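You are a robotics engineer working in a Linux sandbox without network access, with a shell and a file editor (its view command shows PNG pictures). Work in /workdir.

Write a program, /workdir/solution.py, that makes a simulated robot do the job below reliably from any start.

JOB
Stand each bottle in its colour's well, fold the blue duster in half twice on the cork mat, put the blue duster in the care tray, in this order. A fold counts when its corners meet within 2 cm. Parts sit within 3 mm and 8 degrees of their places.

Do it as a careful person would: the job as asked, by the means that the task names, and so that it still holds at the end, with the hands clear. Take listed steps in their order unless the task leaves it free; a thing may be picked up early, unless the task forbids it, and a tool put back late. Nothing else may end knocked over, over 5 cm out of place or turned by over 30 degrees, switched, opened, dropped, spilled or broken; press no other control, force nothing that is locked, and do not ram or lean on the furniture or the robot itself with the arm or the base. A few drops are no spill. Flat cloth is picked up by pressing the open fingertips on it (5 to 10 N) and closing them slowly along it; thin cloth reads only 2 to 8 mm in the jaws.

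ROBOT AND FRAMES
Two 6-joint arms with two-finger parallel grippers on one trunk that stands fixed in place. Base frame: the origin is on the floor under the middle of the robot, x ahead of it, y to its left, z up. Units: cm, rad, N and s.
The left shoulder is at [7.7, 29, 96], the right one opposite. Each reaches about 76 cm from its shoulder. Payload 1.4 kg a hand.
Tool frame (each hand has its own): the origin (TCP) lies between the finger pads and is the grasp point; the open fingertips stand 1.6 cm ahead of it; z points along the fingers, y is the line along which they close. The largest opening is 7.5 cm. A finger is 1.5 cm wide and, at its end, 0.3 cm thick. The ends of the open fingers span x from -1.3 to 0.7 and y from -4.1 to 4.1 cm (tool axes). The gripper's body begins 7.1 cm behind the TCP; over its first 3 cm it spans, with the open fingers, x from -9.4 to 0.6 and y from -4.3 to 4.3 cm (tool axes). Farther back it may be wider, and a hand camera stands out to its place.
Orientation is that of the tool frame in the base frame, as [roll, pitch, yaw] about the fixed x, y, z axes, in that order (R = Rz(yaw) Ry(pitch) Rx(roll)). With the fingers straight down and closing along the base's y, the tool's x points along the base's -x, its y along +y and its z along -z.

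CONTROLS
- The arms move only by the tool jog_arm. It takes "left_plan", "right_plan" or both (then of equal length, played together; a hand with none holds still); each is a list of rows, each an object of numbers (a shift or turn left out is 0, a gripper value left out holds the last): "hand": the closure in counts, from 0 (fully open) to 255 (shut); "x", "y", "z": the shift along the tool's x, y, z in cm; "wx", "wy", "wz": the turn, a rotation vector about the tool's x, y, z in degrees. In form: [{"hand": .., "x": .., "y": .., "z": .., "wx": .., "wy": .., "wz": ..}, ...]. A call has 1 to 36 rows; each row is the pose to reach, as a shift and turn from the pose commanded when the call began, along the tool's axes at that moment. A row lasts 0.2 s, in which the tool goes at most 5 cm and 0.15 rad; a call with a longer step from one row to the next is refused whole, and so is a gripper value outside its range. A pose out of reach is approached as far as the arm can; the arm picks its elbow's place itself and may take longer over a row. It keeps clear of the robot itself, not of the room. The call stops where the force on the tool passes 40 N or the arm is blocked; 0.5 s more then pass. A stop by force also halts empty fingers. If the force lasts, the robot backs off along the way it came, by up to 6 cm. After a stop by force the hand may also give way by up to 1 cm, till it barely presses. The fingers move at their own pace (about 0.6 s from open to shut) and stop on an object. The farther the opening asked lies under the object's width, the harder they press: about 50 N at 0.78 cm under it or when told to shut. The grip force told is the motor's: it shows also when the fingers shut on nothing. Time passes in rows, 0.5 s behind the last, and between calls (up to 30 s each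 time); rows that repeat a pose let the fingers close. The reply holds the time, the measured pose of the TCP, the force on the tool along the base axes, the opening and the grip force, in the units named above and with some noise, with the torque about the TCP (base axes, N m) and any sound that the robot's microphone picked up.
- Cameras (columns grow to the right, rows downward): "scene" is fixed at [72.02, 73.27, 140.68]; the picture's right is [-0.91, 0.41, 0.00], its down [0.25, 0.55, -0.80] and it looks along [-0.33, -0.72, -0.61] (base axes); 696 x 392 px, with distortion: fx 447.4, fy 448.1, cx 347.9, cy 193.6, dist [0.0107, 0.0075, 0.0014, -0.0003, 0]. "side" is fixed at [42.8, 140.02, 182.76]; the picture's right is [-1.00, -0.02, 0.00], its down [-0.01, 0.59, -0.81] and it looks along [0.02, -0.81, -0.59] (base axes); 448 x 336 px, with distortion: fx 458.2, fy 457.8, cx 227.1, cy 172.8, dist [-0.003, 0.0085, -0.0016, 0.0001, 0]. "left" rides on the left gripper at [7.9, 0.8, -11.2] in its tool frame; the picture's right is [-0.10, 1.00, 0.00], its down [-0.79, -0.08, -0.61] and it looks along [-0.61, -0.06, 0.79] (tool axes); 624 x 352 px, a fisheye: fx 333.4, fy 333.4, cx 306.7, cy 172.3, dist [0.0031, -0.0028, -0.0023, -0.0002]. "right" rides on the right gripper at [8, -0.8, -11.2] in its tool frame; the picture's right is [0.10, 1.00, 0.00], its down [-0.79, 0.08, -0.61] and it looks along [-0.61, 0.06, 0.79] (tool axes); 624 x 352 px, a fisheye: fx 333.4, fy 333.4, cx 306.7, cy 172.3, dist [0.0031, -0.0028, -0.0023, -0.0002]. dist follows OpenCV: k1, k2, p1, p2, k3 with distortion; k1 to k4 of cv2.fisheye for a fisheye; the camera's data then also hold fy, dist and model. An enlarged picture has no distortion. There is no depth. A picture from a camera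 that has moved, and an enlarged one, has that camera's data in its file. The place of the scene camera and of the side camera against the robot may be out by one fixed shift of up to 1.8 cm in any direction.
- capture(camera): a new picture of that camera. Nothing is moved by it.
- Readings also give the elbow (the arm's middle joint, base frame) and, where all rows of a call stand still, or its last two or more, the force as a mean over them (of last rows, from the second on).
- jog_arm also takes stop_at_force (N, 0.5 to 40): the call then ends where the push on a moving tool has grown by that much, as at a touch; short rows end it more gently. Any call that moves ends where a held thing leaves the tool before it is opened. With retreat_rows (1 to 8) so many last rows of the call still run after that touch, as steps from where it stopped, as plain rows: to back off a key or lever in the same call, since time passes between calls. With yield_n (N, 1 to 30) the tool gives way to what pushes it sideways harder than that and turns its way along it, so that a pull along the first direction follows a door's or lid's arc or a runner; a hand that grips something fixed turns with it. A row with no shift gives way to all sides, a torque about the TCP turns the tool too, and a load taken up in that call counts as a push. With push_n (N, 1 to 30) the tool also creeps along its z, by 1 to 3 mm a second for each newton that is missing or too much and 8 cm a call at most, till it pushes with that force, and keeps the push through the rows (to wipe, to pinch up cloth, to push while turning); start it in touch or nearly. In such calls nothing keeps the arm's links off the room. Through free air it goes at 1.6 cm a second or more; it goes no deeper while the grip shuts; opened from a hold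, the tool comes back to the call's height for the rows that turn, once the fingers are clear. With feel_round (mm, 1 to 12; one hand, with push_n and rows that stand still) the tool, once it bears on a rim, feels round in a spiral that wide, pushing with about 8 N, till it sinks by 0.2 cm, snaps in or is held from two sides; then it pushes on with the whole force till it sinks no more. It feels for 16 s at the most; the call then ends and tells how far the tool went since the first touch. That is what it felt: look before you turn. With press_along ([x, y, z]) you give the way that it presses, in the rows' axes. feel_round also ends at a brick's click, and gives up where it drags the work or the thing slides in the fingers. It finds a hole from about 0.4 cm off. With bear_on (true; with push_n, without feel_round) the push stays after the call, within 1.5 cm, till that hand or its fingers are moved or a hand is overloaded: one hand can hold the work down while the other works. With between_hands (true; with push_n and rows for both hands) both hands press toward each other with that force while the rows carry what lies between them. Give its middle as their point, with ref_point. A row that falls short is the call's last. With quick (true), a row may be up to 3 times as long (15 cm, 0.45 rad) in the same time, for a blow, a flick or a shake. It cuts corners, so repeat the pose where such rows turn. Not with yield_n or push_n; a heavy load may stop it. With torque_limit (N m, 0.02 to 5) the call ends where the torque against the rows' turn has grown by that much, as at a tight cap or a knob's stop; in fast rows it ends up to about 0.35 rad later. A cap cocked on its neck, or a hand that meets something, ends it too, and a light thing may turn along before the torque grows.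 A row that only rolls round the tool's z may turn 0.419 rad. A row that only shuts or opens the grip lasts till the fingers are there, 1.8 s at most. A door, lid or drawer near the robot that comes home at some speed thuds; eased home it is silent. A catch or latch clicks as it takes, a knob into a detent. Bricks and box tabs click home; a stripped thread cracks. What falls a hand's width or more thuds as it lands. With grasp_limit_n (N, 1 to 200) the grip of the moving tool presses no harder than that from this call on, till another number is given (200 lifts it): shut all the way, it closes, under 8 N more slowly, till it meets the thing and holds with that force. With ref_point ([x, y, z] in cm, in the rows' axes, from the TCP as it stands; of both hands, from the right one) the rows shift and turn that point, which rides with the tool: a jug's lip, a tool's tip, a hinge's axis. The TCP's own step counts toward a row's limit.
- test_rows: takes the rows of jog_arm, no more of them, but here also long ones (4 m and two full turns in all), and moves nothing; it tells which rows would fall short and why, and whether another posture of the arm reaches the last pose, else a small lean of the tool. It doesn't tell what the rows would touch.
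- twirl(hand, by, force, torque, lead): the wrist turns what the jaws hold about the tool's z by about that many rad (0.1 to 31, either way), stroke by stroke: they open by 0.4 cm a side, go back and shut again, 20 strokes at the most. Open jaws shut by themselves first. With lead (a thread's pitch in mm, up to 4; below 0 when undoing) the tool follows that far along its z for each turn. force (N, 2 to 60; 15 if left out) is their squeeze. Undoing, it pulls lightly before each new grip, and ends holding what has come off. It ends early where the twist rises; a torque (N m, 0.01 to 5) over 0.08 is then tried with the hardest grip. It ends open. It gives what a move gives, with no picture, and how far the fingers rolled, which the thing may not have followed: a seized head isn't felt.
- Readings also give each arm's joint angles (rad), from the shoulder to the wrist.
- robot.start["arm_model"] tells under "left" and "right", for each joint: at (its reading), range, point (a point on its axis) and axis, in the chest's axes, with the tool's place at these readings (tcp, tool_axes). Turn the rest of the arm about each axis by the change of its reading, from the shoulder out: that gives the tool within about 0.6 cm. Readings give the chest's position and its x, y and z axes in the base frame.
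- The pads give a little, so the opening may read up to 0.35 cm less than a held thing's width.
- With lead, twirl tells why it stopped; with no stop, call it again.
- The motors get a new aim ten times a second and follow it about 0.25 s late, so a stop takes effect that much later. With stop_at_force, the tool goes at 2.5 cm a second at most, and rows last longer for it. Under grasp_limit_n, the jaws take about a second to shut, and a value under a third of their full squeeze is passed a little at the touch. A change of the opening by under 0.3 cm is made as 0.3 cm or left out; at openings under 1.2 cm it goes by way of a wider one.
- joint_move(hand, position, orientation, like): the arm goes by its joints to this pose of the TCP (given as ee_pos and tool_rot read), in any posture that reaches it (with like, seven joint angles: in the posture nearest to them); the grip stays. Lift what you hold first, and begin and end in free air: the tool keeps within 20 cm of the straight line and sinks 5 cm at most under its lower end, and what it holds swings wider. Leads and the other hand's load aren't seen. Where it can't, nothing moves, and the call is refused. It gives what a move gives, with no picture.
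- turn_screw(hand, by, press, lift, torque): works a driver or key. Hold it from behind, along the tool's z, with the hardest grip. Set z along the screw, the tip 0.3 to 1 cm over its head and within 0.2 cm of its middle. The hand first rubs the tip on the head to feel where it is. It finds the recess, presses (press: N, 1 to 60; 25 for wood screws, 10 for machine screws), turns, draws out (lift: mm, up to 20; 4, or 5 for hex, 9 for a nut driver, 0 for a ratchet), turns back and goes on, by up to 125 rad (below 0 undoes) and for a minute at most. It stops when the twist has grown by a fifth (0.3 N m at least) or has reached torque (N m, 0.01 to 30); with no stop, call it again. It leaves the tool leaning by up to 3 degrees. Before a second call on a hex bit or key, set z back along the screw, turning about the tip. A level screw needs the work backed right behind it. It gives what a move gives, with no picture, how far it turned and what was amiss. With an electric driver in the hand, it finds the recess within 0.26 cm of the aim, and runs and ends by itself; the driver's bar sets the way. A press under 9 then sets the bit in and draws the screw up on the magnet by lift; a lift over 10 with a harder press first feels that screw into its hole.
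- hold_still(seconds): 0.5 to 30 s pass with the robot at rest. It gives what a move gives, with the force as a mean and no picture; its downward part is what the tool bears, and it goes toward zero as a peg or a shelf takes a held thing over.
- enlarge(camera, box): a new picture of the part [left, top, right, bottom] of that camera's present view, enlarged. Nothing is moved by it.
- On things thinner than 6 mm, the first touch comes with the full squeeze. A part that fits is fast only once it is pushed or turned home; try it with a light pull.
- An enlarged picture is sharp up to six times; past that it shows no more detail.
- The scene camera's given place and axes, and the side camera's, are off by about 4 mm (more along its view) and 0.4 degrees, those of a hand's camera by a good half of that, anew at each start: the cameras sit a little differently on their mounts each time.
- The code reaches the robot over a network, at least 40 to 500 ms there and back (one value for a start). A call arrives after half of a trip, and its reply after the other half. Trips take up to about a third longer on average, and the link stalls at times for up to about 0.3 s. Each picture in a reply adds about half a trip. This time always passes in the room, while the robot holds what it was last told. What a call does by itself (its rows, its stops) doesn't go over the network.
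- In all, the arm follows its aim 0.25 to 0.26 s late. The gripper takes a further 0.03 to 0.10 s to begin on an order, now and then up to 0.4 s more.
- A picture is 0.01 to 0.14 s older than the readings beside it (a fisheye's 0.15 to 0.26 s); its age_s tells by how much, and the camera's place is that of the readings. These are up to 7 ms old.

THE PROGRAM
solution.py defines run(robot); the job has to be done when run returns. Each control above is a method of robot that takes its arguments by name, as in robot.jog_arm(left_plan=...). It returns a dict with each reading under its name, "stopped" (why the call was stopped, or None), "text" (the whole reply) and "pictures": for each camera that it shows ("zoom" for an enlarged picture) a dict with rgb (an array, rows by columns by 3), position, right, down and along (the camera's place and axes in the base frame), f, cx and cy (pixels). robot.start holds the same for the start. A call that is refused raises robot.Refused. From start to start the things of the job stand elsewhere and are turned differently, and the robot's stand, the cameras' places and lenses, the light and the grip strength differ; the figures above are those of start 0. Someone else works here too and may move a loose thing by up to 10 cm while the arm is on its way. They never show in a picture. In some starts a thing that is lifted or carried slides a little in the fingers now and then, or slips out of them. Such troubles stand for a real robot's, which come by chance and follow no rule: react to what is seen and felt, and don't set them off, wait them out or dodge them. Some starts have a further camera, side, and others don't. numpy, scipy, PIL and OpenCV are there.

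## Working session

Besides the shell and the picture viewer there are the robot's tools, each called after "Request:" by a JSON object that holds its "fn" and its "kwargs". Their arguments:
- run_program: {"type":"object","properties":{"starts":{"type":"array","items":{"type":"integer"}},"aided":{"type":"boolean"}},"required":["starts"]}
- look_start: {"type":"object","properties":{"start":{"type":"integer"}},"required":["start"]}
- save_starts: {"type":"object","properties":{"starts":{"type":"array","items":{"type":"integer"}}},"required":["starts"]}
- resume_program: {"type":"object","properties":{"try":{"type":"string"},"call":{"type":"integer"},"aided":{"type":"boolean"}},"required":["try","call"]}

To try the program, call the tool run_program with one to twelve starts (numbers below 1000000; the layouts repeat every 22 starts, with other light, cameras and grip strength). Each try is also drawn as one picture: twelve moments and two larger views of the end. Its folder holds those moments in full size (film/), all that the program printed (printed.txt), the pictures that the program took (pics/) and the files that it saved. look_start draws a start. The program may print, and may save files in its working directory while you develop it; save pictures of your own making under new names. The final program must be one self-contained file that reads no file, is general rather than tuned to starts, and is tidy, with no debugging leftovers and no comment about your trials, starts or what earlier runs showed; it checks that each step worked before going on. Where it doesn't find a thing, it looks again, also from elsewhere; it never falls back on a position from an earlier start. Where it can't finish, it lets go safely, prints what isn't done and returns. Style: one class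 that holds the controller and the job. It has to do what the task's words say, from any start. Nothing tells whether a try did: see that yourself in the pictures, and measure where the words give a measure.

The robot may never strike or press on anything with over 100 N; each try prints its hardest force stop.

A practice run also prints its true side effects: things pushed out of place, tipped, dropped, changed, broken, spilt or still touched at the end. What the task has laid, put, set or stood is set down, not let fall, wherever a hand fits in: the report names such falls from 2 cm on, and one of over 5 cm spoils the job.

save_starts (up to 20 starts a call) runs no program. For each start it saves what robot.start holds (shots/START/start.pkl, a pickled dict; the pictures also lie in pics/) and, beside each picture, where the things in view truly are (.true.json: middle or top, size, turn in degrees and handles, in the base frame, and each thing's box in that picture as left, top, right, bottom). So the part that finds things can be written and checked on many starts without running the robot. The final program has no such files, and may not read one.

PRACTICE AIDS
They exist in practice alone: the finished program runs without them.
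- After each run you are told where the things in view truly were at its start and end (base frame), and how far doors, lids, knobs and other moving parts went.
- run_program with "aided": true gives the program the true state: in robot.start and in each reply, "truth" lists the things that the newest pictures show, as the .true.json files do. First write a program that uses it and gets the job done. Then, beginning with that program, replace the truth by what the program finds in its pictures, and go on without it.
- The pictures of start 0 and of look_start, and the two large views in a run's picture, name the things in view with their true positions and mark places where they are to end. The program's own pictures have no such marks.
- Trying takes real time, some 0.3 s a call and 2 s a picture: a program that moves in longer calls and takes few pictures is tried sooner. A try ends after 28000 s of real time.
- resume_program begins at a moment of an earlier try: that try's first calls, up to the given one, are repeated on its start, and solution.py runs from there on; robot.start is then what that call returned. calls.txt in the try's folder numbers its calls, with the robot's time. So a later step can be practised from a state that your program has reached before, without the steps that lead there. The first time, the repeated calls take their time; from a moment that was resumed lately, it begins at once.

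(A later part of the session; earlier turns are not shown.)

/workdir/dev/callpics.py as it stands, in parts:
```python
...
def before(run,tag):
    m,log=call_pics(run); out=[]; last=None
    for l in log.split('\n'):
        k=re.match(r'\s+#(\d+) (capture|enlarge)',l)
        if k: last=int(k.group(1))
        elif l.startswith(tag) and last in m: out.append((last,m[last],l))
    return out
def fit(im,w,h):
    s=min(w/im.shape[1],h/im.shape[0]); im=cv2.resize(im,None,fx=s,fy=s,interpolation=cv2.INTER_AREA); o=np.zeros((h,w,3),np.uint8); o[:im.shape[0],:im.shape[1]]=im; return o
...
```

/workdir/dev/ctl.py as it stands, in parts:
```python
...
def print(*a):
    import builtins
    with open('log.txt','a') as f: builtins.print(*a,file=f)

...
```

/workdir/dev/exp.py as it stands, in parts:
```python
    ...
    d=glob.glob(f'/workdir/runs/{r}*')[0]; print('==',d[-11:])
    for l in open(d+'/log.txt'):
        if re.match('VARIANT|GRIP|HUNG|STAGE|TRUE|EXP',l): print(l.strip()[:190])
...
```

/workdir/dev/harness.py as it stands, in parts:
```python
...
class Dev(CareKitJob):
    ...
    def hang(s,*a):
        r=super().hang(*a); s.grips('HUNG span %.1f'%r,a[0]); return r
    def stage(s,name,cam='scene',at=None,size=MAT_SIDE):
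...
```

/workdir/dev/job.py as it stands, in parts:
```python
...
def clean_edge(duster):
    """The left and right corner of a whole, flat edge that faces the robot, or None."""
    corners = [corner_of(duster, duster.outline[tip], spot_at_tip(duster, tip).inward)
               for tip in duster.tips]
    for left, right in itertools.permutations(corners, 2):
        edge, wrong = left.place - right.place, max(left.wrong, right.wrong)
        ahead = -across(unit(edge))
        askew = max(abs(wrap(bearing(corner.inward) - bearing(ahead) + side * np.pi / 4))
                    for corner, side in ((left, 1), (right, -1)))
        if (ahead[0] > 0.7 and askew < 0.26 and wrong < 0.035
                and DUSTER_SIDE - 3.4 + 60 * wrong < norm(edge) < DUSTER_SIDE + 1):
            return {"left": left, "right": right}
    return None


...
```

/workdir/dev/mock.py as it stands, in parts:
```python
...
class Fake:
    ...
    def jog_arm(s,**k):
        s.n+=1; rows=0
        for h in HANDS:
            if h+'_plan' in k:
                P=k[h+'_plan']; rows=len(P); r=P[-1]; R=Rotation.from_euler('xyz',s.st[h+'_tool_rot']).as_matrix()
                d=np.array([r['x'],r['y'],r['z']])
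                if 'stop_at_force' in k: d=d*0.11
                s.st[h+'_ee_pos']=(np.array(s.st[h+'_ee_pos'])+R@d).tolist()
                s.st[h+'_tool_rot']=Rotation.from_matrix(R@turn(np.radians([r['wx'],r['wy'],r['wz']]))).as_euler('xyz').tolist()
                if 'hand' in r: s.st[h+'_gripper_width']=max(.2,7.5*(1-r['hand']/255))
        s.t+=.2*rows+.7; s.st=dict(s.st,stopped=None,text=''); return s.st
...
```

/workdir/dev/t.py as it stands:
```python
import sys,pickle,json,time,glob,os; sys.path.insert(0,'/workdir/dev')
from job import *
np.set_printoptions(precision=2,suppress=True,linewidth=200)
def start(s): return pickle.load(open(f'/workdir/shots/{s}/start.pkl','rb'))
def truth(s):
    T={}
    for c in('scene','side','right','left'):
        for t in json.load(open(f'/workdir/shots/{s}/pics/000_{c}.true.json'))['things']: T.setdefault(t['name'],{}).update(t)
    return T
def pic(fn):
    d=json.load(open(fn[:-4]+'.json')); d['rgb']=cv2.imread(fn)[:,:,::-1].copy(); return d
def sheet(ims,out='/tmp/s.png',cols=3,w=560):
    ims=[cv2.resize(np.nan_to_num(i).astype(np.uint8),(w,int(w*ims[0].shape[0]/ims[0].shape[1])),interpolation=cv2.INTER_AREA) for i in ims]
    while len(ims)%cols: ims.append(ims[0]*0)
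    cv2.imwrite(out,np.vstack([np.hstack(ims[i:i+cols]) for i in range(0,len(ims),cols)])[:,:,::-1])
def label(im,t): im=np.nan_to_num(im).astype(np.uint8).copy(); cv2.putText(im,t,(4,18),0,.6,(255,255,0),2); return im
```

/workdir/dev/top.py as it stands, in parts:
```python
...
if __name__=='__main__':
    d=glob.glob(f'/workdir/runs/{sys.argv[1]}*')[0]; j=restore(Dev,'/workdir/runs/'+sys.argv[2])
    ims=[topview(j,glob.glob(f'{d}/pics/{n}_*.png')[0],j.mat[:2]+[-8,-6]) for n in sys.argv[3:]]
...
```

Request:
{"fn": "run_program", "kwargs": {"starts": [0,1,2,3,4,5,6,7,10,21], "aided": true}}

```text
start 0: the program ran to its end; ended at 452 s after 231 calls; force stops 0; side effects: none; picture: runs/051_start0/film.png
truly, at the start (base frame, cm): polish bottle middle [60.3, -3.1, 79.4], turned 21.0 degrees; fret oil bottle middle [45.8, -1.0, 79.4], turned -101.0 degrees; cleaner bottle middle [34.6, -4.4, 79.4], turned -170.0 degrees; blue duster middle [57.3, 24.2, 76.6], its own corners [[60.4, 27.3, 74.4], [51.8, 30.9, 74.4], [59.2, 29.1, 75.8], [55.2, 12.4, 74.4]], 18% lying open; cork mat top [53.0, 22.5, 74.3], turned -90.0 degrees; care tray top [44.0, -20.0, 74.6], turned -90.0 degrees; care tray middle [47.0, -20.0, 75.5], turned -90.0 degrees
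truly, at the end (base frame, cm): polish bottle middle [58.4, -12.7, 80.0], turned -44.0 degrees; fret oil bottle middle [58.6, -20.0, 80.0], turned -103.0 degrees; cleaner bottle middle [58.6, -27.5, 80.0], turned 151.0 degrees; blue duster middle [59.1, 23.3, 75.4], its own corners [[43.7, 24.6, 74.4], [61.2, 38.7, 75.9], [64.4, 17.5, 74.4], [61.6, 4.6, 76.1]], 50% lying open; cork mat top [53.0, 22.5, 74.3], turned -90.0 degrees; care tray top [44.0, -20.0, 74.6], turned -90.0 degrees; white plug middle [51.6, 55.0, 74.6], turned 90.0 degrees; care tray middle [47.0, -20.0, 75.5], turned -90.0 degrees; green plug middle [46.8, 57.6, 74.6], turned 90.0 degrees; red plug middle [42.0, 54.2, 74.6], turned 90.0 degrees; yellow plug middle [37.2, 55.2, 74.6], turned 90.0 degrees
")
job.Unfinished: the duster could not be folded and put in the tray

start 1: the program ran to its end; ended at 406 s after 243 calls; force stops 0; side effects: none; picture: runs/051_start1/film.png
truly, at the start (base frame, cm): polish bottle middle [36.6, -9.1, 79.4], turned -17.0 degrees; fret oil bottle middle [50.4, -6.0, 79.4], turned 73.0 degrees; cleaner bottle middle [56.0, -9.0, 79.4], turned -85.0 degrees; blue duster middle [54.5, 13.8, 76.4], its own corners [[59.6, 14.2, 74.4], [54.1, 20.9, 74.5], [54.9, 22.1, 79.4], [47.4, 2.8, 74.4]], 25% lying open; cork mat top [53.0, 17.5, 74.3], turned -90.0 degrees; care tray top [44.0, -25.0, 74.6], turned -90.0 degrees; care tray middle [47.0, -25.0, 75.5], turned -90.0 degrees
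truly, at the end (base frame, cm): polish bottle middle [58.6, -17.6, 80.0], turned -38.0 degrees; fret oil bottle middle [58.6, -24.9, 80.0], turned 107.0 degrees; cleaner bottle middle [58.6, -32.3, 80.0], turned -111.0 degrees; blue duster middle [48.9, 3.7, 75.5], its own corners [[45.8, -1.3, 74.4], [41.1, 11.0, 74.4], [40.1, 6.1, 76.4], [59.4, 1.4, 77.9]], 31% lying open; cork mat top [53.0, 17.5, 74.3], turned -90.0 degrees; care tray top [44.0, -25.0, 74.6], turned -90.0 degrees; care tray middle [47.0, -25.0, 75.5], turned -90.0 degrees; yellow plug middle [37.2, 50.2, 74.6], turned 90.0 degrees; red plug middle [42.0, 49.2, 74.6], turned 90.0 degrees; green plug middle [46.8, 52.6, 74.6], turned 90.0 degrees; white plug middle [51.6, 50.0, 74.6], turned 90.0 degrees
")
job.Unfinished: the duster could not be folded and put in the tray

start 2: the program ran to its end; ended at 88 s after 81 calls; force stops 0; side effects: ck bottle1 is still touched; picture: runs/051_start2/film.png
truly, at the start (base frame, cm): polish bottle middle [38.9, -4.5, 79.4], turned -165.0 degrees; fret oil bottle middle [68.2, -3.2, 79.4], turned 66.0 degrees; cleaner bottle middle [50.7, -3.7, 79.4], turned -107.0 degrees; blue duster middle [51.1, 23.3, 76.3], its own corners [[55.8, 24.5, 74.4], [50.4, 32.4, 74.4], [57.0, 26.4, 76.4], [45.1, 11.9, 74.4]], 22% lying open; cork mat top [53.0, 22.5, 74.3], turned -90.0 degrees; care tray top [44.0, -20.0, 74.6], turned -90.0 degrees; care tray middle [47.0, -20.0, 75.5], turned -90.0 degrees; red plug middle [42.0, 54.2, 74.6], turned 90.0 degrees; yellow plug middle [37.2, 55.2, 74.6], turned 90.0 degrees
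truly, at the end (base frame, cm): polish bottle middle [58.6, -12.6, 80.0], turned 174.0 degrees; fret oil bottle middle [58.5, -20.3, 84.8], turned 52.0 degrees; cleaner bottle middle [58.6, -27.5, 80.0], turned -135.0 degrees; blue duster middle [51.1, 23.3, 76.3], its own corners [[55.8, 24.5, 74.4], [50.4, 32.4, 74.4], [57.0, 26.4, 76.4], [45.1, 11.9, 74.4]], 22% lying open; cork mat top [53.0, 22.5, 74.3], turned -90.0 degrees; care tray top [44.0, -20.0, 74.6], turned -90.0 degrees; care tray middle [47.0, -20.0, 75.5], turned -90.0 degrees; yellow plug middle [37.2, 55.2, 74.6], turned 90.0 degrees; red plug middle [42.0, 54.2, 74.6], turned 90.0 degrees; green plug middle [46.8, 57.6, 74.6], turned 90.0 degrees; white plug middle [51.6, 55.0, 74.6], turned 90.0 degrees

start 3: the program ran to its end; ended at 471 s after 288 calls; force stops 0; side effects: none; picture: runs/051_start3/film.png
truly, at the start (base frame, cm): polish bottle middle [26.8, -6.0, 79.4], turned -110.0 degrees; fret oil bottle middle [59.5, -8.3, 79.4], turned 10.0 degrees; cleaner bottle middle [36.2, -9.1, 79.4], turned -19.0 degrees; blue duster middle [51.9, 11.7, 76.5], its own corners [[57.0, 14.3, 74.4], [50.8, 20.2, 74.4], [39.7, 10.8, 74.4], [49.4, -0.3, 74.5]], 25% lying open; cork mat top [48.0, 17.5, 74.3], turned -90.0 degrees; care tray top [39.0, -25.0, 74.6], turned -90.0 degrees; care tray middle [42.0, -25.0, 75.5], turned -90.0 degrees; red plug middle [37.0, 49.2, 74.6], turned 90.0 degrees
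truly, at the end (base frame, cm): polish bottle middle [53.6, -17.7, 80.0], turned -144.0 degrees; fret oil bottle middle [53.5, -25.0, 80.0], turned -63.0 degrees; cleaner bottle middle [53.6, -32.3, 80.0], turned -54.0 degrees; blue duster middle [51.5, 13.7, 74.6], its own corners [[59.9, -1.6, 74.8], [59.2, 26.3, 74.5], [41.7, 28.9, 74.6], [37.1, 0.8, 74.4]], 79% lying open; cork mat top [48.0, 17.5, 74.3], turned -90.0 degrees; care tray top [39.0, -25.0, 74.6], turned -90.0 degrees; care tray middle [42.0, -25.0, 75.5], turned -90.0 degrees; white plug middle [46.6, 50.0, 74.6], turned 90.0 degrees; green plug middle [41.8, 52.6, 74.6], turned 90.0 degrees; red plug middle [37.0, 49.2, 74.6], turned 90.0 degrees; yellow plug middle [32.2, 50.2, 74.6], turned 90.0 degrees
")
job.Unfinished: the duster could not be folded and put in the tray

start 4: the program ran to its end; ended at 474 s after 249 calls; force stops 0; side effects: none; picture: runs/051_start4/film.png
truly, at the start (base frame, cm): polish bottle middle [37.4, -1.9, 79.4], turned 148.0 degrees; fret oil bottle middle [57.1, -3.9, 79.4], turned -33.0 degrees; cleaner bottle middle [44.4, -4.2, 79.4], turned -89.0 degrees; blue duster middle [61.3, 23.6, 76.3], its own corners [[66.2, 26.1, 74.7], [57.7, 30.4, 74.4], [67.0, 19.7, 77.0], [62.8, 12.9, 74.4]], 22% lying open; cork mat top [58.0, 22.5, 74.3], turned -90.0 degrees; care tray top [49.0, -20.0, 74.6], turned -90.0 degrees; care tray middle [52.0, -20.0, 75.5], turned -90.0 degrees; red plug middle [47.0, 54.2, 74.6], turned 90.0 degrees; yellow plug middle [42.2, 55.2, 74.6], turned 90.0 degrees
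truly, at the end (base frame, cm): polish bottle middle [63.6, -12.6, 80.0], turned 122.0 degrees; fret oil bottle middle [63.6, -20.1, 80.0], turned -28.0 degrees; cleaner bottle middle [63.6, -27.5, 80.0], turned -120.0 degrees; blue duster middle [54.5, 18.4, 74.5], its own corners [[64.4, 4.0, 75.9], [40.9, 4.6, 75.3], [40.4, 33.3, 74.4], [67.2, 31.1, 77.4]], 90% lying open; cork mat top [58.0, 22.5, 74.3], turned -90.0 degrees; care tray top [49.0, -20.0, 74.6], turned -90.0 degrees; white plug middle [56.6, 55.0, 74.6], turned 90.0 degrees; care tray middle [52.0, -20.0, 75.5], turned -90.0 degrees; red plug middle [47.0, 54.2, 74.6], turned 90.0 degrees; green plug middle [51.8, 57.6, 74.6], turned 90.0 degrees; yellow plug middle [42.2, 55.2, 74.6], turned 90.0 degrees
")
job.Unfinished: the duster could not be folded and put in the tray

start 5: the program ran to its end; ended at 444 s after 293 calls; force stops 0; side effects: none; picture: runs/051_start5/film.png
truly, at the start (base frame, cm): polish bottle middle [43.8, -18.8, 79.4], turned 171.0 degrees; fret oil bottle middle [65.6, -21.1, 79.4], turned -22.0 degrees; cleaner bottle middle [34.6, -19.6, 79.4], turned -89.0 degrees; blue duster middle [57.9, 6.8, 76.3], its own corners [[62.2, 9.3, 74.4], [54.8, 17.7, 75.1], [61.8, 12.3, 78.0], [55.3, -4.3, 74.6]], 20% lying open; cork mat top [53.0, 7.5, 74.3], turned -90.0 degrees; care tray top [44.0, -35.0, 74.6], turned -90.0 degrees; care tray middle [47.0, -35.0, 75.5], turned -90.0 degrees; red plug middle [42.0, 39.2, 74.6], turned 90.0 degrees; yellow plug middle [37.2, 40.2, 74.6], turned 90.0 degrees
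truly, at the end (base frame, cm): polish bottle middle [58.6, -27.7, 80.0], turned 157.0 degrees; fret oil bottle middle [58.6, -34.9, 80.0], turned -73.0 degrees; cleaner bottle middle [58.6, -42.4, 80.0], turned -125.0 degrees; blue duster middle [40.6, 2.8, 74.8], its own corners [[38.2, 18.4, 74.4], [33.5, 14.9, 74.4], [31.2, -12.0, 75.6], [36.6, -10.1, 75.0]], 58% lying open; cork mat top [53.0, 7.5, 74.3], turned -90.0 degrees; care tray top [44.0, -35.0, 74.6], turned -90.0 degrees; red plug middle [42.0, 39.2, 74.6], turned 90.0 degrees; yellow plug middle [37.2, 40.2, 74.6], turned 90.0 degrees; care tray middle [47.0, -35.0, 75.5], turned -90.0 degrees; white plug middle [51.6, 40.0, 74.6], turned 90.0 degrees; green plug middle [46.8, 42.6, 74.6], turned 90.0 degrees
")
job.Unfinished: the duster could not be folded and put in the tray

start 6: the program ran to its end; ended at 407 s after 248 calls; force stops 1, the hardest at 40 N; side effects: none; picture: runs/051_start6/film.png
truly, at the start (base frame, cm): polish bottle middle [38.0, -14.0, 79.4], turned 101.0 degrees; fret oil bottle middle [56.8, -13.3, 79.4], turned 69.0 degrees; cleaner bottle middle [31.1, -12.1, 79.4], turned -44.0 degrees; blue duster middle [42.4, 9.8, 76.3], its own corners [[46.7, 12.6, 74.4], [38.6, 17.5, 74.4], [48.0, 14.9, 77.4], [41.0, -2.4, 74.5]], 21% lying open; cork mat top [48.0, 12.5, 74.3], turned -90.0 degrees; care tray top [39.0, -30.0, 74.6], turned -90.0 degrees; care tray middle [42.0, -30.0, 75.5], turned -90.0 degrees
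truly, at the end (base frame, cm): polish bottle middle [53.6, -22.6, 80.0], turned 83.0 degrees; fret oil bottle middle [53.6, -29.9, 80.0], turned 108.0 degrees; cleaner bottle middle [53.6, -37.3, 80.0], turned -85.0 degrees; blue duster middle [58.6, 11.5, 75.0], its own corners [[62.6, -8.2, 75.5], [49.3, 9.8, 74.4], [60.8, 31.9, 76.1], [46.4, 12.3, 76.6]], 47% lying open; cork mat top [48.0, 12.5, 74.3], turned -90.0 degrees; care tray top [39.0, -30.0, 74.6], turned -90.0 degrees; white plug middle [46.6, 45.0, 74.6], turned 90.0 degrees; green plug middle [41.8, 47.6, 74.6], turned 90.0 degrees; red plug middle [37.0, 44.2, 74.6], turned 90.0 degrees; care tray middle [42.0, -30.0, 75.5], turned -90.0 degrees; yellow plug middle [32.2, 45.2, 74.6], turned 90.0 degrees; wiring chart middle [82.5, 67.0, 91.1], turned -90.0 degrees
")
job.Unfinished: the duster could not be folded and put in the tray

start 7: the program ran to its end; ended at 400 s after 220 calls; force stops 0; side effects: none; picture: runs/051_start7/film.png
truly, at the start (base frame, cm): polish bottle middle [58.4, -8.8, 79.4], turned 146.0 degrees; fret oil bottle middle [48.4, -8.1, 79.4], turned -87.0 degrees; cleaner bottle middle [40.6, -8.2, 79.4], turned 144.0 degrees; blue duster middle [44.8, 15.0, 76.7], its own corners [[49.9, 16.2, 74.4], [46.0, 26.1, 75.4], [51.0, 19.2, 79.0], [37.0, 4.3, 74.4]], 23% lying open; cork mat top [48.0, 17.5, 74.3], turned -90.0 degrees; care tray top [39.0, -25.0, 74.6], turned -90.0 degrees; care tray middle [42.0, -25.0, 75.5], turned -90.0 degrees
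truly, at the end (base frame, cm): polish bottle middle [53.6, -17.6, 80.0], turned 139.0 degrees; fret oil bottle middle [53.5, -24.9, 80.0], turned -50.0 degrees; cleaner bottle middle [53.6, -32.4, 80.0], turned 109.0 degrees; blue duster middle [55.5, 15.1, 75.0], its own corners [[61.7, 1.6, 74.6], [60.4, 18.7, 74.9], [49.7, 12.7, 76.1], [40.5, 6.4, 74.4]], 53% lying open; cork mat top [48.0, 17.5, 74.3], turned -90.0 degrees; care tray top [39.0, -25.0, 74.6], turned -90.0 degrees; care tray middle [42.0, -25.0, 75.5], turned -90.0 degrees; white plug middle [46.6, 50.0, 74.6], turned 90.0 degrees; red plug middle [37.0, 49.2, 74.6], turned 90.0 degrees; green plug middle [41.8, 52.6, 74.6], turned 90.0 degrees; yellow plug middle [32.2, 50.2, 74.6], turned 90.0 degrees
")
job.Unfinished: the duster could not be folded and put in the tray

start 10: the program ran to its end; ended at 445 s after 286 calls; force stops 0; side effects: none; picture: runs/051_start10/film.png
truly, at the start (base frame, cm): polish bottle middle [32.8, -7.0, 79.4], turned 170.0 degrees; fret oil bottle middle [39.6, -8.7, 79.4], turned 59.0 degrees; cleaner bottle middle [25.4, -8.4, 79.4], turned 154.0 degrees; blue duster middle [47.6, 14.9, 76.4], its own corners [[50.7, 17.2, 74.4], [42.5, 23.2, 74.4], [51.4, 21.6, 76.2], [45.7, 3.2, 74.4]], 20% lying open; cork mat top [43.0, 17.5, 74.3], turned -90.0 degrees; care tray top [34.0, -25.0, 74.6], turned -90.0 degrees; care tray middle [37.0, -25.0, 75.5], turned -90.0 degrees
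truly, at the end (base frame, cm): polish bottle middle [48.6, -17.6, 80.0], turned 149.0 degrees; fret oil bottle middle [48.6, -25.0, 80.0], turned 90.0 degrees; cleaner bottle middle [48.6, -32.4, 80.0], turned 81.0 degrees; blue duster middle [57.7, 11.9, 75.1], its own corners [[64.1, 3.8, 74.1], [52.0, 13.2, 74.5], [60.7, 26.7, 75.5], [43.3, 11.5, 74.4]], 42% lying open; cork mat top [43.0, 17.5, 74.3], turned -90.0 degrees; care tray top [34.0, -25.0, 74.6], turned -90.0 degrees; white plug middle [41.6, 50.0, 74.6], turned 90.0 degrees; care tray middle [37.0, -25.0, 75.5], turned -90.0 degrees; green plug middle [36.8, 52.6, 74.6], turned 90.0 degrees; red plug middle [32.0, 49.2, 74.6], turned 90.0 degrees; yellow plug middle [27.2, 50.2, 74.6], turned 90.0 degrees; wiring chart middle [77.5, 72.0, 91.1], turned -90.0 degrees
")
job.Unfinished: the duster could not be folded and put in the tray

start 21: the program ran to its end; ended at 114 s after 94 calls; force stops 0; side effects: none; picture: runs/051_start21/film.png
truly, at the start (base frame, cm): polish bottle middle [36.7, -16.1, 79.4], turned 9.0 degrees; fret oil bottle middle [56.8, -18.7, 79.4], turned 40.0 degrees; cleaner bottle middle [46.0, -18.0, 79.4], turned 161.0 degrees; blue duster middle [64.0, 3.7, 75.8], its own corners [[68.5, 5.3, 74.4], [62.2, 11.3, 74.4], [55.9, 7.1, 74.4], [61.5, -8.9, 74.4]], 28% lying open; cork mat top [58.0, 7.5, 74.3], turned -90.0 degrees; care tray top [49.0, -35.0, 74.6], turned -90.0 degrees; care tray middle [52.0, -35.0, 75.5], turned -90.0 degrees
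truly, at the end (base frame, cm): polish bottle middle [63.6, -27.6, 80.0], turned -12.0 degrees; fret oil bottle middle [51.6, -32.9, 76.4], turned -17.0 degrees; cleaner bottle middle [63.6, -42.4, 80.0], turned 132.0 degrees; blue duster middle [64.0, 3.7, 75.8], its own corners [[68.5, 5.3, 74.4], [62.2, 11.3, 74.4], [55.9, 7.1, 74.4], [61.5, -8.9, 74.4]], 28% lying open; cork mat top [58.0, 7.5, 74.3], turned -90.0 degrees; care tray top [49.0, -35.0, 74.6], turned -90.0 degrees; care tray middle [52.0, -35.0, 75.5], turned -90.0 degrees; yellow plug middle [42.2, 40.2, 74.6], turned 90.0 degrees; red plug middle [47.0, 39.2, 74.6], turned 90.0 degrees; green plug middle [51.8, 42.6, 74.6], turned 90.0 degrees; white plug middle [56.6, 40.0, 74.6], turned 90.0 degrees
```

```bash
cd /workdir/dev; cat > dg.py <<'E'
from t import *
import re
for d in sorted(glob.glob(f'/workdir/runs/{sys.argv[1]}*'),key=lambda d:int(d.split('start')[-1].split('_')[0])):
    out=[]
    for l in open(d+'/log.txt'):
        l=l.strip()
        if l.startswith('BOX'): out.append('\n B'+l.split()[1]+' '+re.sub(r'\s+',' ',l[l.rfind('['):]))
        elif l.startswith('PINCH'): out.append(l.replace('PINCH ','P').replace('left ','l').replace('right ','r').replace('True','+').replace('False','-'))
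        elif l.startswith('HUNG'): out.append(re.sub(r' w[\d.]+','',l).replace('HUNG span ','H').replace('left corner','l').replace('right corner','r'))
        elif l.startswith('SIGHT'): out.append('S'+re.sub(r'\s+',' ',l[l.rfind('['):]))
        elif l.startswith('STAGE'): out.append(l.split()[1])
        elif l.startswith(('BOTTLES','EXP','END')): out.append(l)
        elif 'STOP' in l and 'stop_at_force' not in l: out.append('STOP'+l.split()[0]+l[l.find('STOP')+4:][:40])
        elif 'SHORT' in l: out.append('short'+l.split()[0])
    print('==',d.split('/')[-1],' '.join(out))
E
python dg.py 051; python maps.py 051_start0,051_start10,051_start3,051_start4,051_start5 9
```

```text
== 051_start0 
 B0 [ 9.25 17.78] 0.75 short#85 short#87 P+ lw0.16 rw0.31 short#88 H24.4 l1 d6.1 r3 d2.3 
 B0 [21.92 22.03] 0.89 P- lw0.0 rw0.0 
 B0 [21.52 22.06] 0.91 P+ rw0.31 lw0.18 H18.9 l0 d1.5 r3 d2.8 
 B0 [22.13 21.07] 0.96 short#141 short#143 P+ lw0.23 rw0.2 H17.2 l1 d2.1 r2 d4.7 
 B0 [23.01 25.45] 0.98 P+ lw0.16 H0.0 l0 d2.0 
 B0 [27.23 16.17] 0.61 short#170 short#173 short#174 short#177 short#179 P- lw0.8 rw0.0 H0.0 l3 d5.9 
 B0 [19.55 18.59] 0.79 P- lw3.6 rw3.6 
 B0 [19.67 18.54] 0.78 P- lw0.0 rw0.26 H0.0 r1 d1.7 
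 B0 [30.49 13.66] 0.75 P+ lw0.23 rw0.2 H33.1 l1 d2.4 r3 d1.7
== 051_start1 
 B0 [10.91 19.09] 0.83 P+ lw0.29 rw0.25 H20.9 l2 d2.7 r3 d3.6 
 B0 [18.43 21.5 ] 0.88 P+ lw0.5 rw0.16 H20.2 l2 d3.5 r0 d0.5 
 B0 [18.62 19.96] 0.77 short#117 short#119 short#121 P+ rw0.31 lw0.31 H13.7 l3 d5.7 r0 d2.5 
 B0 [25.56 22.12] 0.89 P+ lw0.45 rw0.13 H22.6 l3 d4.4 r2 d3.9 
 B0 [22.93 25.76] 0.85 P+ lw0.22 H0.0 l1 d1.0 
 B0 [30.19 13.58] 0.86 short#168 P+ lw0.27 rw0.22 H20.1 l1 d1.6 r0 d6.3 
 B0 [15.52 23.87] 0.88 P+ rw0.43 lw0.23 H22.7 l2 d1.3 r3 d2.0 
 B0 [28.11 23.73] 0.96 short#215 P+ lw0.22 rw0.31 H15.1 l1 d2.1 r0 d4.5 
 B0 [24.2 26.6] 0.96 P- lw0.0 rw0.32 H0.0 r3 d1.9
== 051_start2 BOTTLES the yellow bottle does not go into its well END ok 88.00 180.60
== 051_start3 
 B0 [16.86 14.19] 0.80 short#80 P+ rw0.18 lw0.27 H30.4 l1 d5.8 r3 d1.1 
 B0 [21.64 25.76] 0.74 P+ rw0.21 lw0.17 H23.1 l2 d1.9 r3 d2.0 
 B0 [25.97 28.95] 0.99 P+ lw0.2 rw0.18 H26.5 l1 d1.0 r0 d0.6 drawn S[-3.8 1. ] -21.00 0.005 S[-3.4 -0.8] 21.00 0.001 hover 
 B0 [25.14 29.46] 1.00 P+ lw0.18 rw0.21 H26.5 l2 d0.5 r3 d0.2 drawn S[-3.8 1.2] -21.00 0.005 S[-3.4 -0.8] 21.00 0.003 hover 
 B0 [25.9 29.59] 0.96 P+ lw0.21 rw0.18 H27.0 l1 d0.6 r0 d0.7 drawn S[-3.8 1. ] -21.00 0.005 S[-2.8 -0.2] 21.00 0.001 hover 
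 B0 [24.72 29.67] 0.96 P+ lw0.16 rw0.18 H27.3 l2 d0.6 r3 d1.0 drawn S[-3.8 1. ] -21.00 0.005 S[-3.4 -1. ] 21.00 0.001 hover 
 B0 [25.61 30.03] 0.98 P+ lw0.23 rw0.2 H26.6 l1 d0.3 r0 d0.5 drawn S[-3.4 0.8] -21.00 0.001 S[-3.8 -1. ] 21.00 0.001 hover 
 B0 [24.78 29.52] 0.96 P+ lw0.17 rw0.2 H27.2 l2 d1.2 r3 d0.3 drawn S[-3.2 0.2] -21.00 0.001 S[-3.2 -0.6] 21.00 0.001 hover 
 B0 [23.4 29.6] 1.01 P+ lw0.23 rw0.2 H26.9 l1 d1.2 r0 d0.6 drawn S[-3.8 1. ] -21.00 0.005 S[-3.6 -0.6] 21.00 0.001 hover
== 051_start4 
 B0 [ 8.27 19.54] 0.91 P+ lw0.5 H0.0 l0 d2.6 
 B0 [11.67 14.21] 0.84 P- lw0.0 
 B0 [12. 14.21] 0.85 P+ lw0.12 H0.0 l1 d3.2 
 B0 [27.53 15.92] 0.78 P+ lw0.24 rw0.26 H21.5 l0 d7.6 r2 d8.4 
 B0 [18.6 17.48] 0.72 P+ lw0.24 H0.0 l1 d4.5 
 B0 [28.1 14.29] 0.75 STOP#167 stopped in row 11 (left hand): the held P+ lw0.24 rw0.17 H14.4 l2 d9.0 r3 d3.1 
 B0 [22.3 19.29] 0.89 P+ lw0.24 rw0.22 H23.4 l3 d2.0 r0 d1.9 
 B0 [26.37 26.68] 0.92 short#211 P+ lw0.14 rw0.22 H26.2 l2 d0.5 r1 d0.7 drawn S[-3.4 1.6] -21.00 0.001 S[-3.8 -1.2] 21.00 0.000 hover 
 B0 [29.23 29.57] 1.00 P+ lw0.19 rw0.17 H26.7 l3 d2.6 r0 d1.3 drawn S[-3.6 1.4] -21.00 0.001 S[-3. -0.4] 21.00 0.001 hover
== 051_start5 
 B0 [ 7.97 19.26] 0.90 P+ lw0.34 rw0.42 H22.3 l1 d4.9 r3 d6.2 
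 B0 [18.28 22.22] 0.72 P+ rw0.27 lw0.15 H24.0 l0 d2.4 r3 d8.5 
 B0 [21.95 28.29] 0.83 P+ lw0.27 rw0.15 H26.7 l1 d0.7 r2 d0.5 drawn S[-3.8 1.2] -21.00 0.005 S[-3. -0.4] 21.00 0.001 hover 
 B0 [26.25 29.51] 0.98 P+ lw0.19 rw0.19 H27.5 l0 d1.2 r3 d1.0 drawn S[-3.8 1. ] -21.00 0.005 S[-3.8 -0.6] 21.00 0.001 hover 
 B0 [26.15 29.59] 0.99 P+ lw0.27 rw0.15 H26.9 l1 d1.0 r2 d0.9 drawn S[-3.6 0.4] -21.00 0.005 S[-3.8 -0.4] 21.00 0.006 hover placed 
 B1 [17. 30.9] 0.97 P+ lw0.27 rw0.19 H25.7 l1 d0.7 r2 d1.4 drawn S[-3.8 1.2] -21.00 0.005 S[-3.4 -0.6] 21.00 0.003 hover placed 
 B1 [17.4 30.2] 0.99 P+ lw0.23 rw0.19 H23.7 l1 d0.8 r2 d2.0 
 B0 [23.48 29.43] 0.98 P+ lw0.15 rw0.27 H27.1 l0 d0.9 r3 d0.9 drawn S[-3.4 0.8] -21.00 0.001 S[-3.6 -0.8] 21.00 0.005 hover 
 B0 [25.04 29.6 ] 1.01 P+ lw0.27 rw0.19 H25.9 l1 d0.6 r2 d1.6 drawn S[-2.6 0. ] -21.00 0.005 S[-3.8 -0.6] 21.00 0.005 hover placed
== 051_start6 
 B0 [ 8.45 19.23] 0.90 P+ lw0.36 rw0.25 H22.2 l1 d6.4 r3 d8.1 
 B0 [ 9.1 26.33] 0.92 P+ lw0.21 rw0.21 H35.4 l1 d2.2 r3 d1.4 
 B0 [24.05 27.24] 0.79 P+ lw0.07 rw0.23 H41.4 l3 d40.6 r3 d1.3 drawn STOP#130 stopped in row 3 (left hand): the force 
 B0 [32.43 16.46] 0.82 P+ lw0.26 rw0.24 H11.0 l1 d11.3 r1 d2.2 
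 B0 [26.19 17.77] 0.90 STOP#166 stopped in row 3 (left hand): the held  P- rw0.29 lw0.0 H0.0 r1 d0.8 
 B0 [29.75 13.12] 0.83 P+ rw0.3 lw0.3 H27.4 l3 d6.4 r1 d2.4 
 B0 [18.44 27.6 ] 0.87 P+ lw0.29 rw0.2 H22.1 l3 d7.6 r1 d6.0 
 B0 [17.82 27.27] 0.90 P+ lw0.21 H0.0 l3 d6.9 
 B0 [19.87 14.13] 0.89 short#240 P+ lw0.2 rw0.16 H38.2 l2 d1.7 r0 d1.1
== 051_start7 
 B0 [10.5 21.08] 0.81 P+ lw0.42 rw0.23 H31.6 l1 d2.9 r3 d0.8 
 B0 [21.58 28. ] 0.73 P+ lw0.19 rw0.19 H18.9 l1 d2.4 r2 d1.9 
 B0 [24. 25.8] 0.94 short#123 short#125 P- rw0.0 lw0.19 H0.0 l3 d2.2 
 B0 [28.36 16.57] 0.75 short#136 P- lw3.57 rw3.61 
 B0 [28.3 16.3] 0.76 P+ lw0.19 H0.0 l1 d2.6 STOP#150 stopped in row 16 (left hand): the arm  STOP#154 stopped in row 11 (left hand): the arm  
 B0 [18.98 23.97] 0.78 P- lw3.57 rw3.61 STOP#161 stopped in row 10 (left hand): the arm  
 B0 [11.58 18.77] 0.84 short#172 P- lw0.0 rw0.19 H0.0 r3 d9.2 
 B0 [15.16 15.48] 0.86 P+ lw0.42 rw0.19 H12.9 l3 d5.8 r0 d2.3 
 B0 [22.81 13.72] 0.79 P+ lw0.23 rw0.19 H19.6 l1 d3.9 r0 d0.9
== 051_start10 
 B0 [ 8.71 19.73] 0.75 P+ lw0.2 rw0.27 H22.3 l2 d2.4 r3 d2.8 
 B0 [28.97 29.03] 0.96 P+ lw0.26 rw0.21 H27.4 l1 d0.3 r0 d0.5 drawn S[-3.8 1. ] -21.00 0.005 S[-3.8 -1. ] 21.00 0.005 hover 
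 B0 [26.37 29.58] 1.00 P+ lw0.23 rw0.21 H22.8 l2 d2.1 r3 d2.7 
 B0 [23.66 29.45] 1.00 P+ lw0.2 rw0.24 H26.7 l1 d0.6 r0 d0.3 drawn S[-3.6 0.6] -21.00 0.001 S[-3.8 -0.8] 21.00 0.005 hover 
 B0 [26.65 29.59] 1.01 P+ lw0.16 rw0.26 H27.7 l2 d1.3 r3 d0.9 drawn S[-3.8 1. ] -21.00 0.005 S[-3.8 -1.2] 21.00 0.005 hover 
 B0 [24.93 29.53] 1.01 P+ lw0.29 rw0.2 H26.7 l1 d1.2 r0 d0.4 drawn S[-3.8 0.8] -21.00 0.005 S[-3.2 0. ] 21.00 0.001 hover placed 
 B1 [16.2 29.8] 0.99 P+ rw0.27 P+ lw0.29 short#234 apex short#236 S[0. 0.] 0.00 1.000 hover2 short#239 placed2 short#242 short#243 short#247 
 B2 [17.46 19.72] 0.97 short#256 STOP#258 stopped in row 9 (right hand): the held P- lw0.0 rw0.65 H0.0 r0 d7.2 
 B0 [20.72 15.55] 0.76 short#278 short#280 P+ rw0.29 lw0.24 H29.0 l2 d2.2 r0 d8.5
== 051_start21 STOP#66 stopped in row 7 (right hand): the held BOTTLES a bottle could not be stood in its well END ok 113.00 228.65
```

View /tmp/s.png

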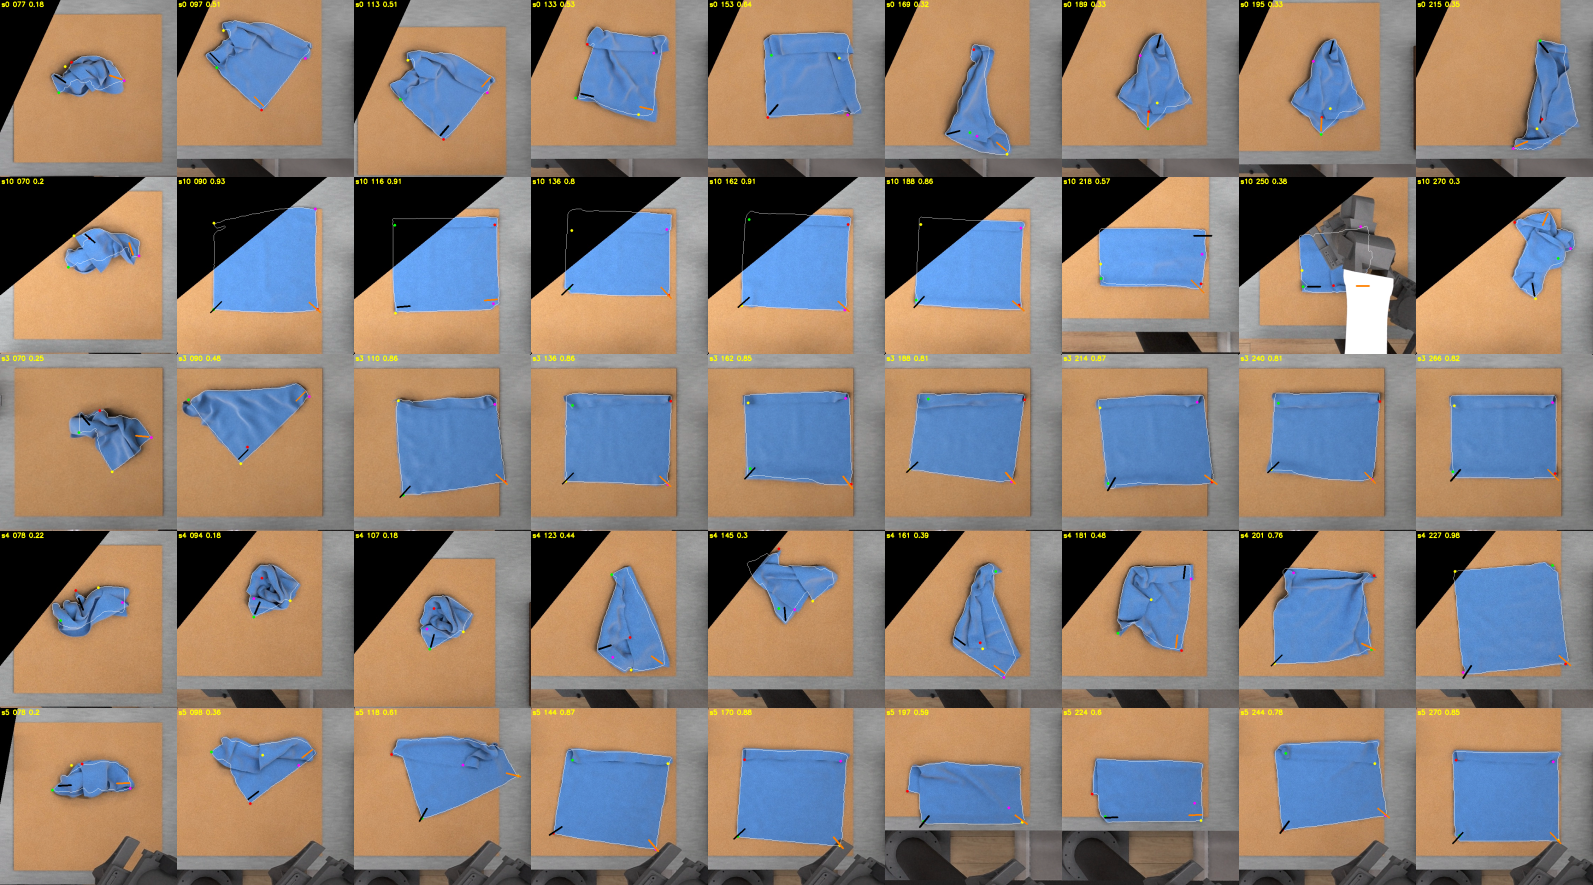

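```bash
cd /workdir/dev; cat callpics.py | head -20; grep -n -B3 -A3 SIGHT ../runs/051_start3/log.txt | sed -n 1,14p | cut -c1-230; ls ../runs/051_start3/pics | sed -n 40,75p | tr '\n' ' '
```

```text
from t import *
import re
def call_pics(run):
    d=glob.glob(f'/workdir/runs/{run}')[0]
    calls=pickle.load(open(d+'/calls.pkl','rb'))
    fs=[f for f in sorted(glob.glob(d+'/pics/*.png'),key=lambda f:int(os.path.basename(f).split('_')[0])) if not os.path.basename(f).startswith('000')]
    ns=[i for i,c in enumerate(calls) if c[0] in('capture','enlarge')]
    log=open(d+'/log.txt').read(); first=int(re.search(r'#(\d+)',log).group(1))-1
    return {n+first:f for n,f in zip(ns,fs[len(fs)-len(ns):])},log
def before(run,tag):
    m,log=call_pics(run); out=[]; last=None
    for l in log.split('\n'):
        k=re.match(r'\s+#(\d+) (capture|enlarge)',l)
        if k: last=int(k.group(1))
        elif l.startswith(tag) and last in m: out.append((last,m[last],l))
    return out
def fit(im,w,h):
    s=min(w/im.shape[1],h/im.shape[0]); im=cv2.resize(im,None,fx=s,fy=s,interpolation=cv2.INTER_AREA); o=np.zeros((h,w,3),np.uint8); o[:im.shape[0],:im.shape[1]]=im; return o
if __name__=='__main__':
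    cols=int(sys.argv[3]); w=1600//cols; h=int(w*float(sys.argv[4]) if len(sys.argv)>4 else w)
189-TRUE corners ((11.10, -17.90, 3.40), (11.20, 7.40, 3.40), (-10.90, 10.30, 0.10), (-11.80, -18.60, 0.10)) open 0.83 top 79.10 sides [25.3 22.5 28.9 23.1] n 124
190-  #125 t191.0 jog_arm n=12  l [41.08, 25.51, 81.28] F[-1.4, -0.9, -0.5] w0.2 | r [41.53, -0.76, 81.25] F[-0.6, 1.2, 0.2] w0.18
191-  #126 capture left
192:SIGHT left [-18.53  10.81] [-3.8  1. ] -21.00 0.005
193-  #127 capture right
194:SIGHT right [-18.13 -20.38] [-3.4 -0.8] 21.00 0.001
195-  #128 enlarge scene
196-STAGE hover 128 [-7.1  8.   5.3] [ -6.7 -18.    5.2]
197-TRUE corners ((-6.70, -17.80, 5.30), (-7.60, 7.30, 5.60), (-10.90, 10.30, 0.10), (-11.80, -18.60, 0.10)) open 0.48 top 81.30 sides [25.1  7.1 28.9  7.3] n 128
--
234-TRUE corners ((-11.70, -20.40, 0.10), (-7.40, 8.20, 0.60), (11.60, 7.70, 3.70), (11.20, -18.30, 3.20)) open 0.79 top 79.00 sides [28.9 19.3 26.  23.2] n 150
235-  #151 t235.2 jog_arm n=12  l [41.09, 25.76, 81.22] F[0.4, -0.4, 0.4] w0.18 | r [41.5, -0.63, 81.4] F[1.8, 0.8, 0.3] w0.21
236-  #152 capture left
237:SIGHT left [-18.53  11.03] [-3.8  1.2] -21.00 0.005
043_side.png 045_right.json 045_right.png 053_right.json 053_right.png 055_scene.json 055_scene.png 056_side.json 056_side.png 058_right.json 058_right.png 065_scene.json 065_scene.png 066_side.json 066_side.png 068_right.json 068_right.png 077_right.json 077_right.png 078_scene.json 078_scene.png 079_side.json 079_side.png 081_zoom.json 081_zoom.png 082_zoom.json 082_zoom.png 083_left.json 083_left.png 086_right.json 086_right.png 087_left.json 087_left.png 106_zoom.json 106_zoom.png 107_zoom.json 
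```

```bash
cd /workdir/dev; cat > cp.py <<'E'
from callpics import *
ims=[]; cols=int(sys.argv[3]); w=1600//cols; h=int(w*.58); lim=int(sys.argv[4]) if len(sys.argv)>4 else 99
for r in sys.argv[1].split(','):
    for d in sorted(glob.glob(f'/workdir/runs/{r}')):
        got=sorted(sum([before(os.path.basename(d),tag) for tag in sys.argv[2].split(',')],[]))[:lim]
        for n,f,l in got: ims.append(label(fit(np.clip(pic(f)['rgb']*1.25,0,255).astype(np.uint8),w,h),f"s{d.split('start')[-1]} {n} "+' '.join(l.split()[:2])))
sheet(ims,cols=cols,w=w)
E
python cp.py 051_start3,051_start5,051_start4,051_start10 'SIGHT,STAGE hover,STAGE drawn' 4 4
```

```text
(no output)
```

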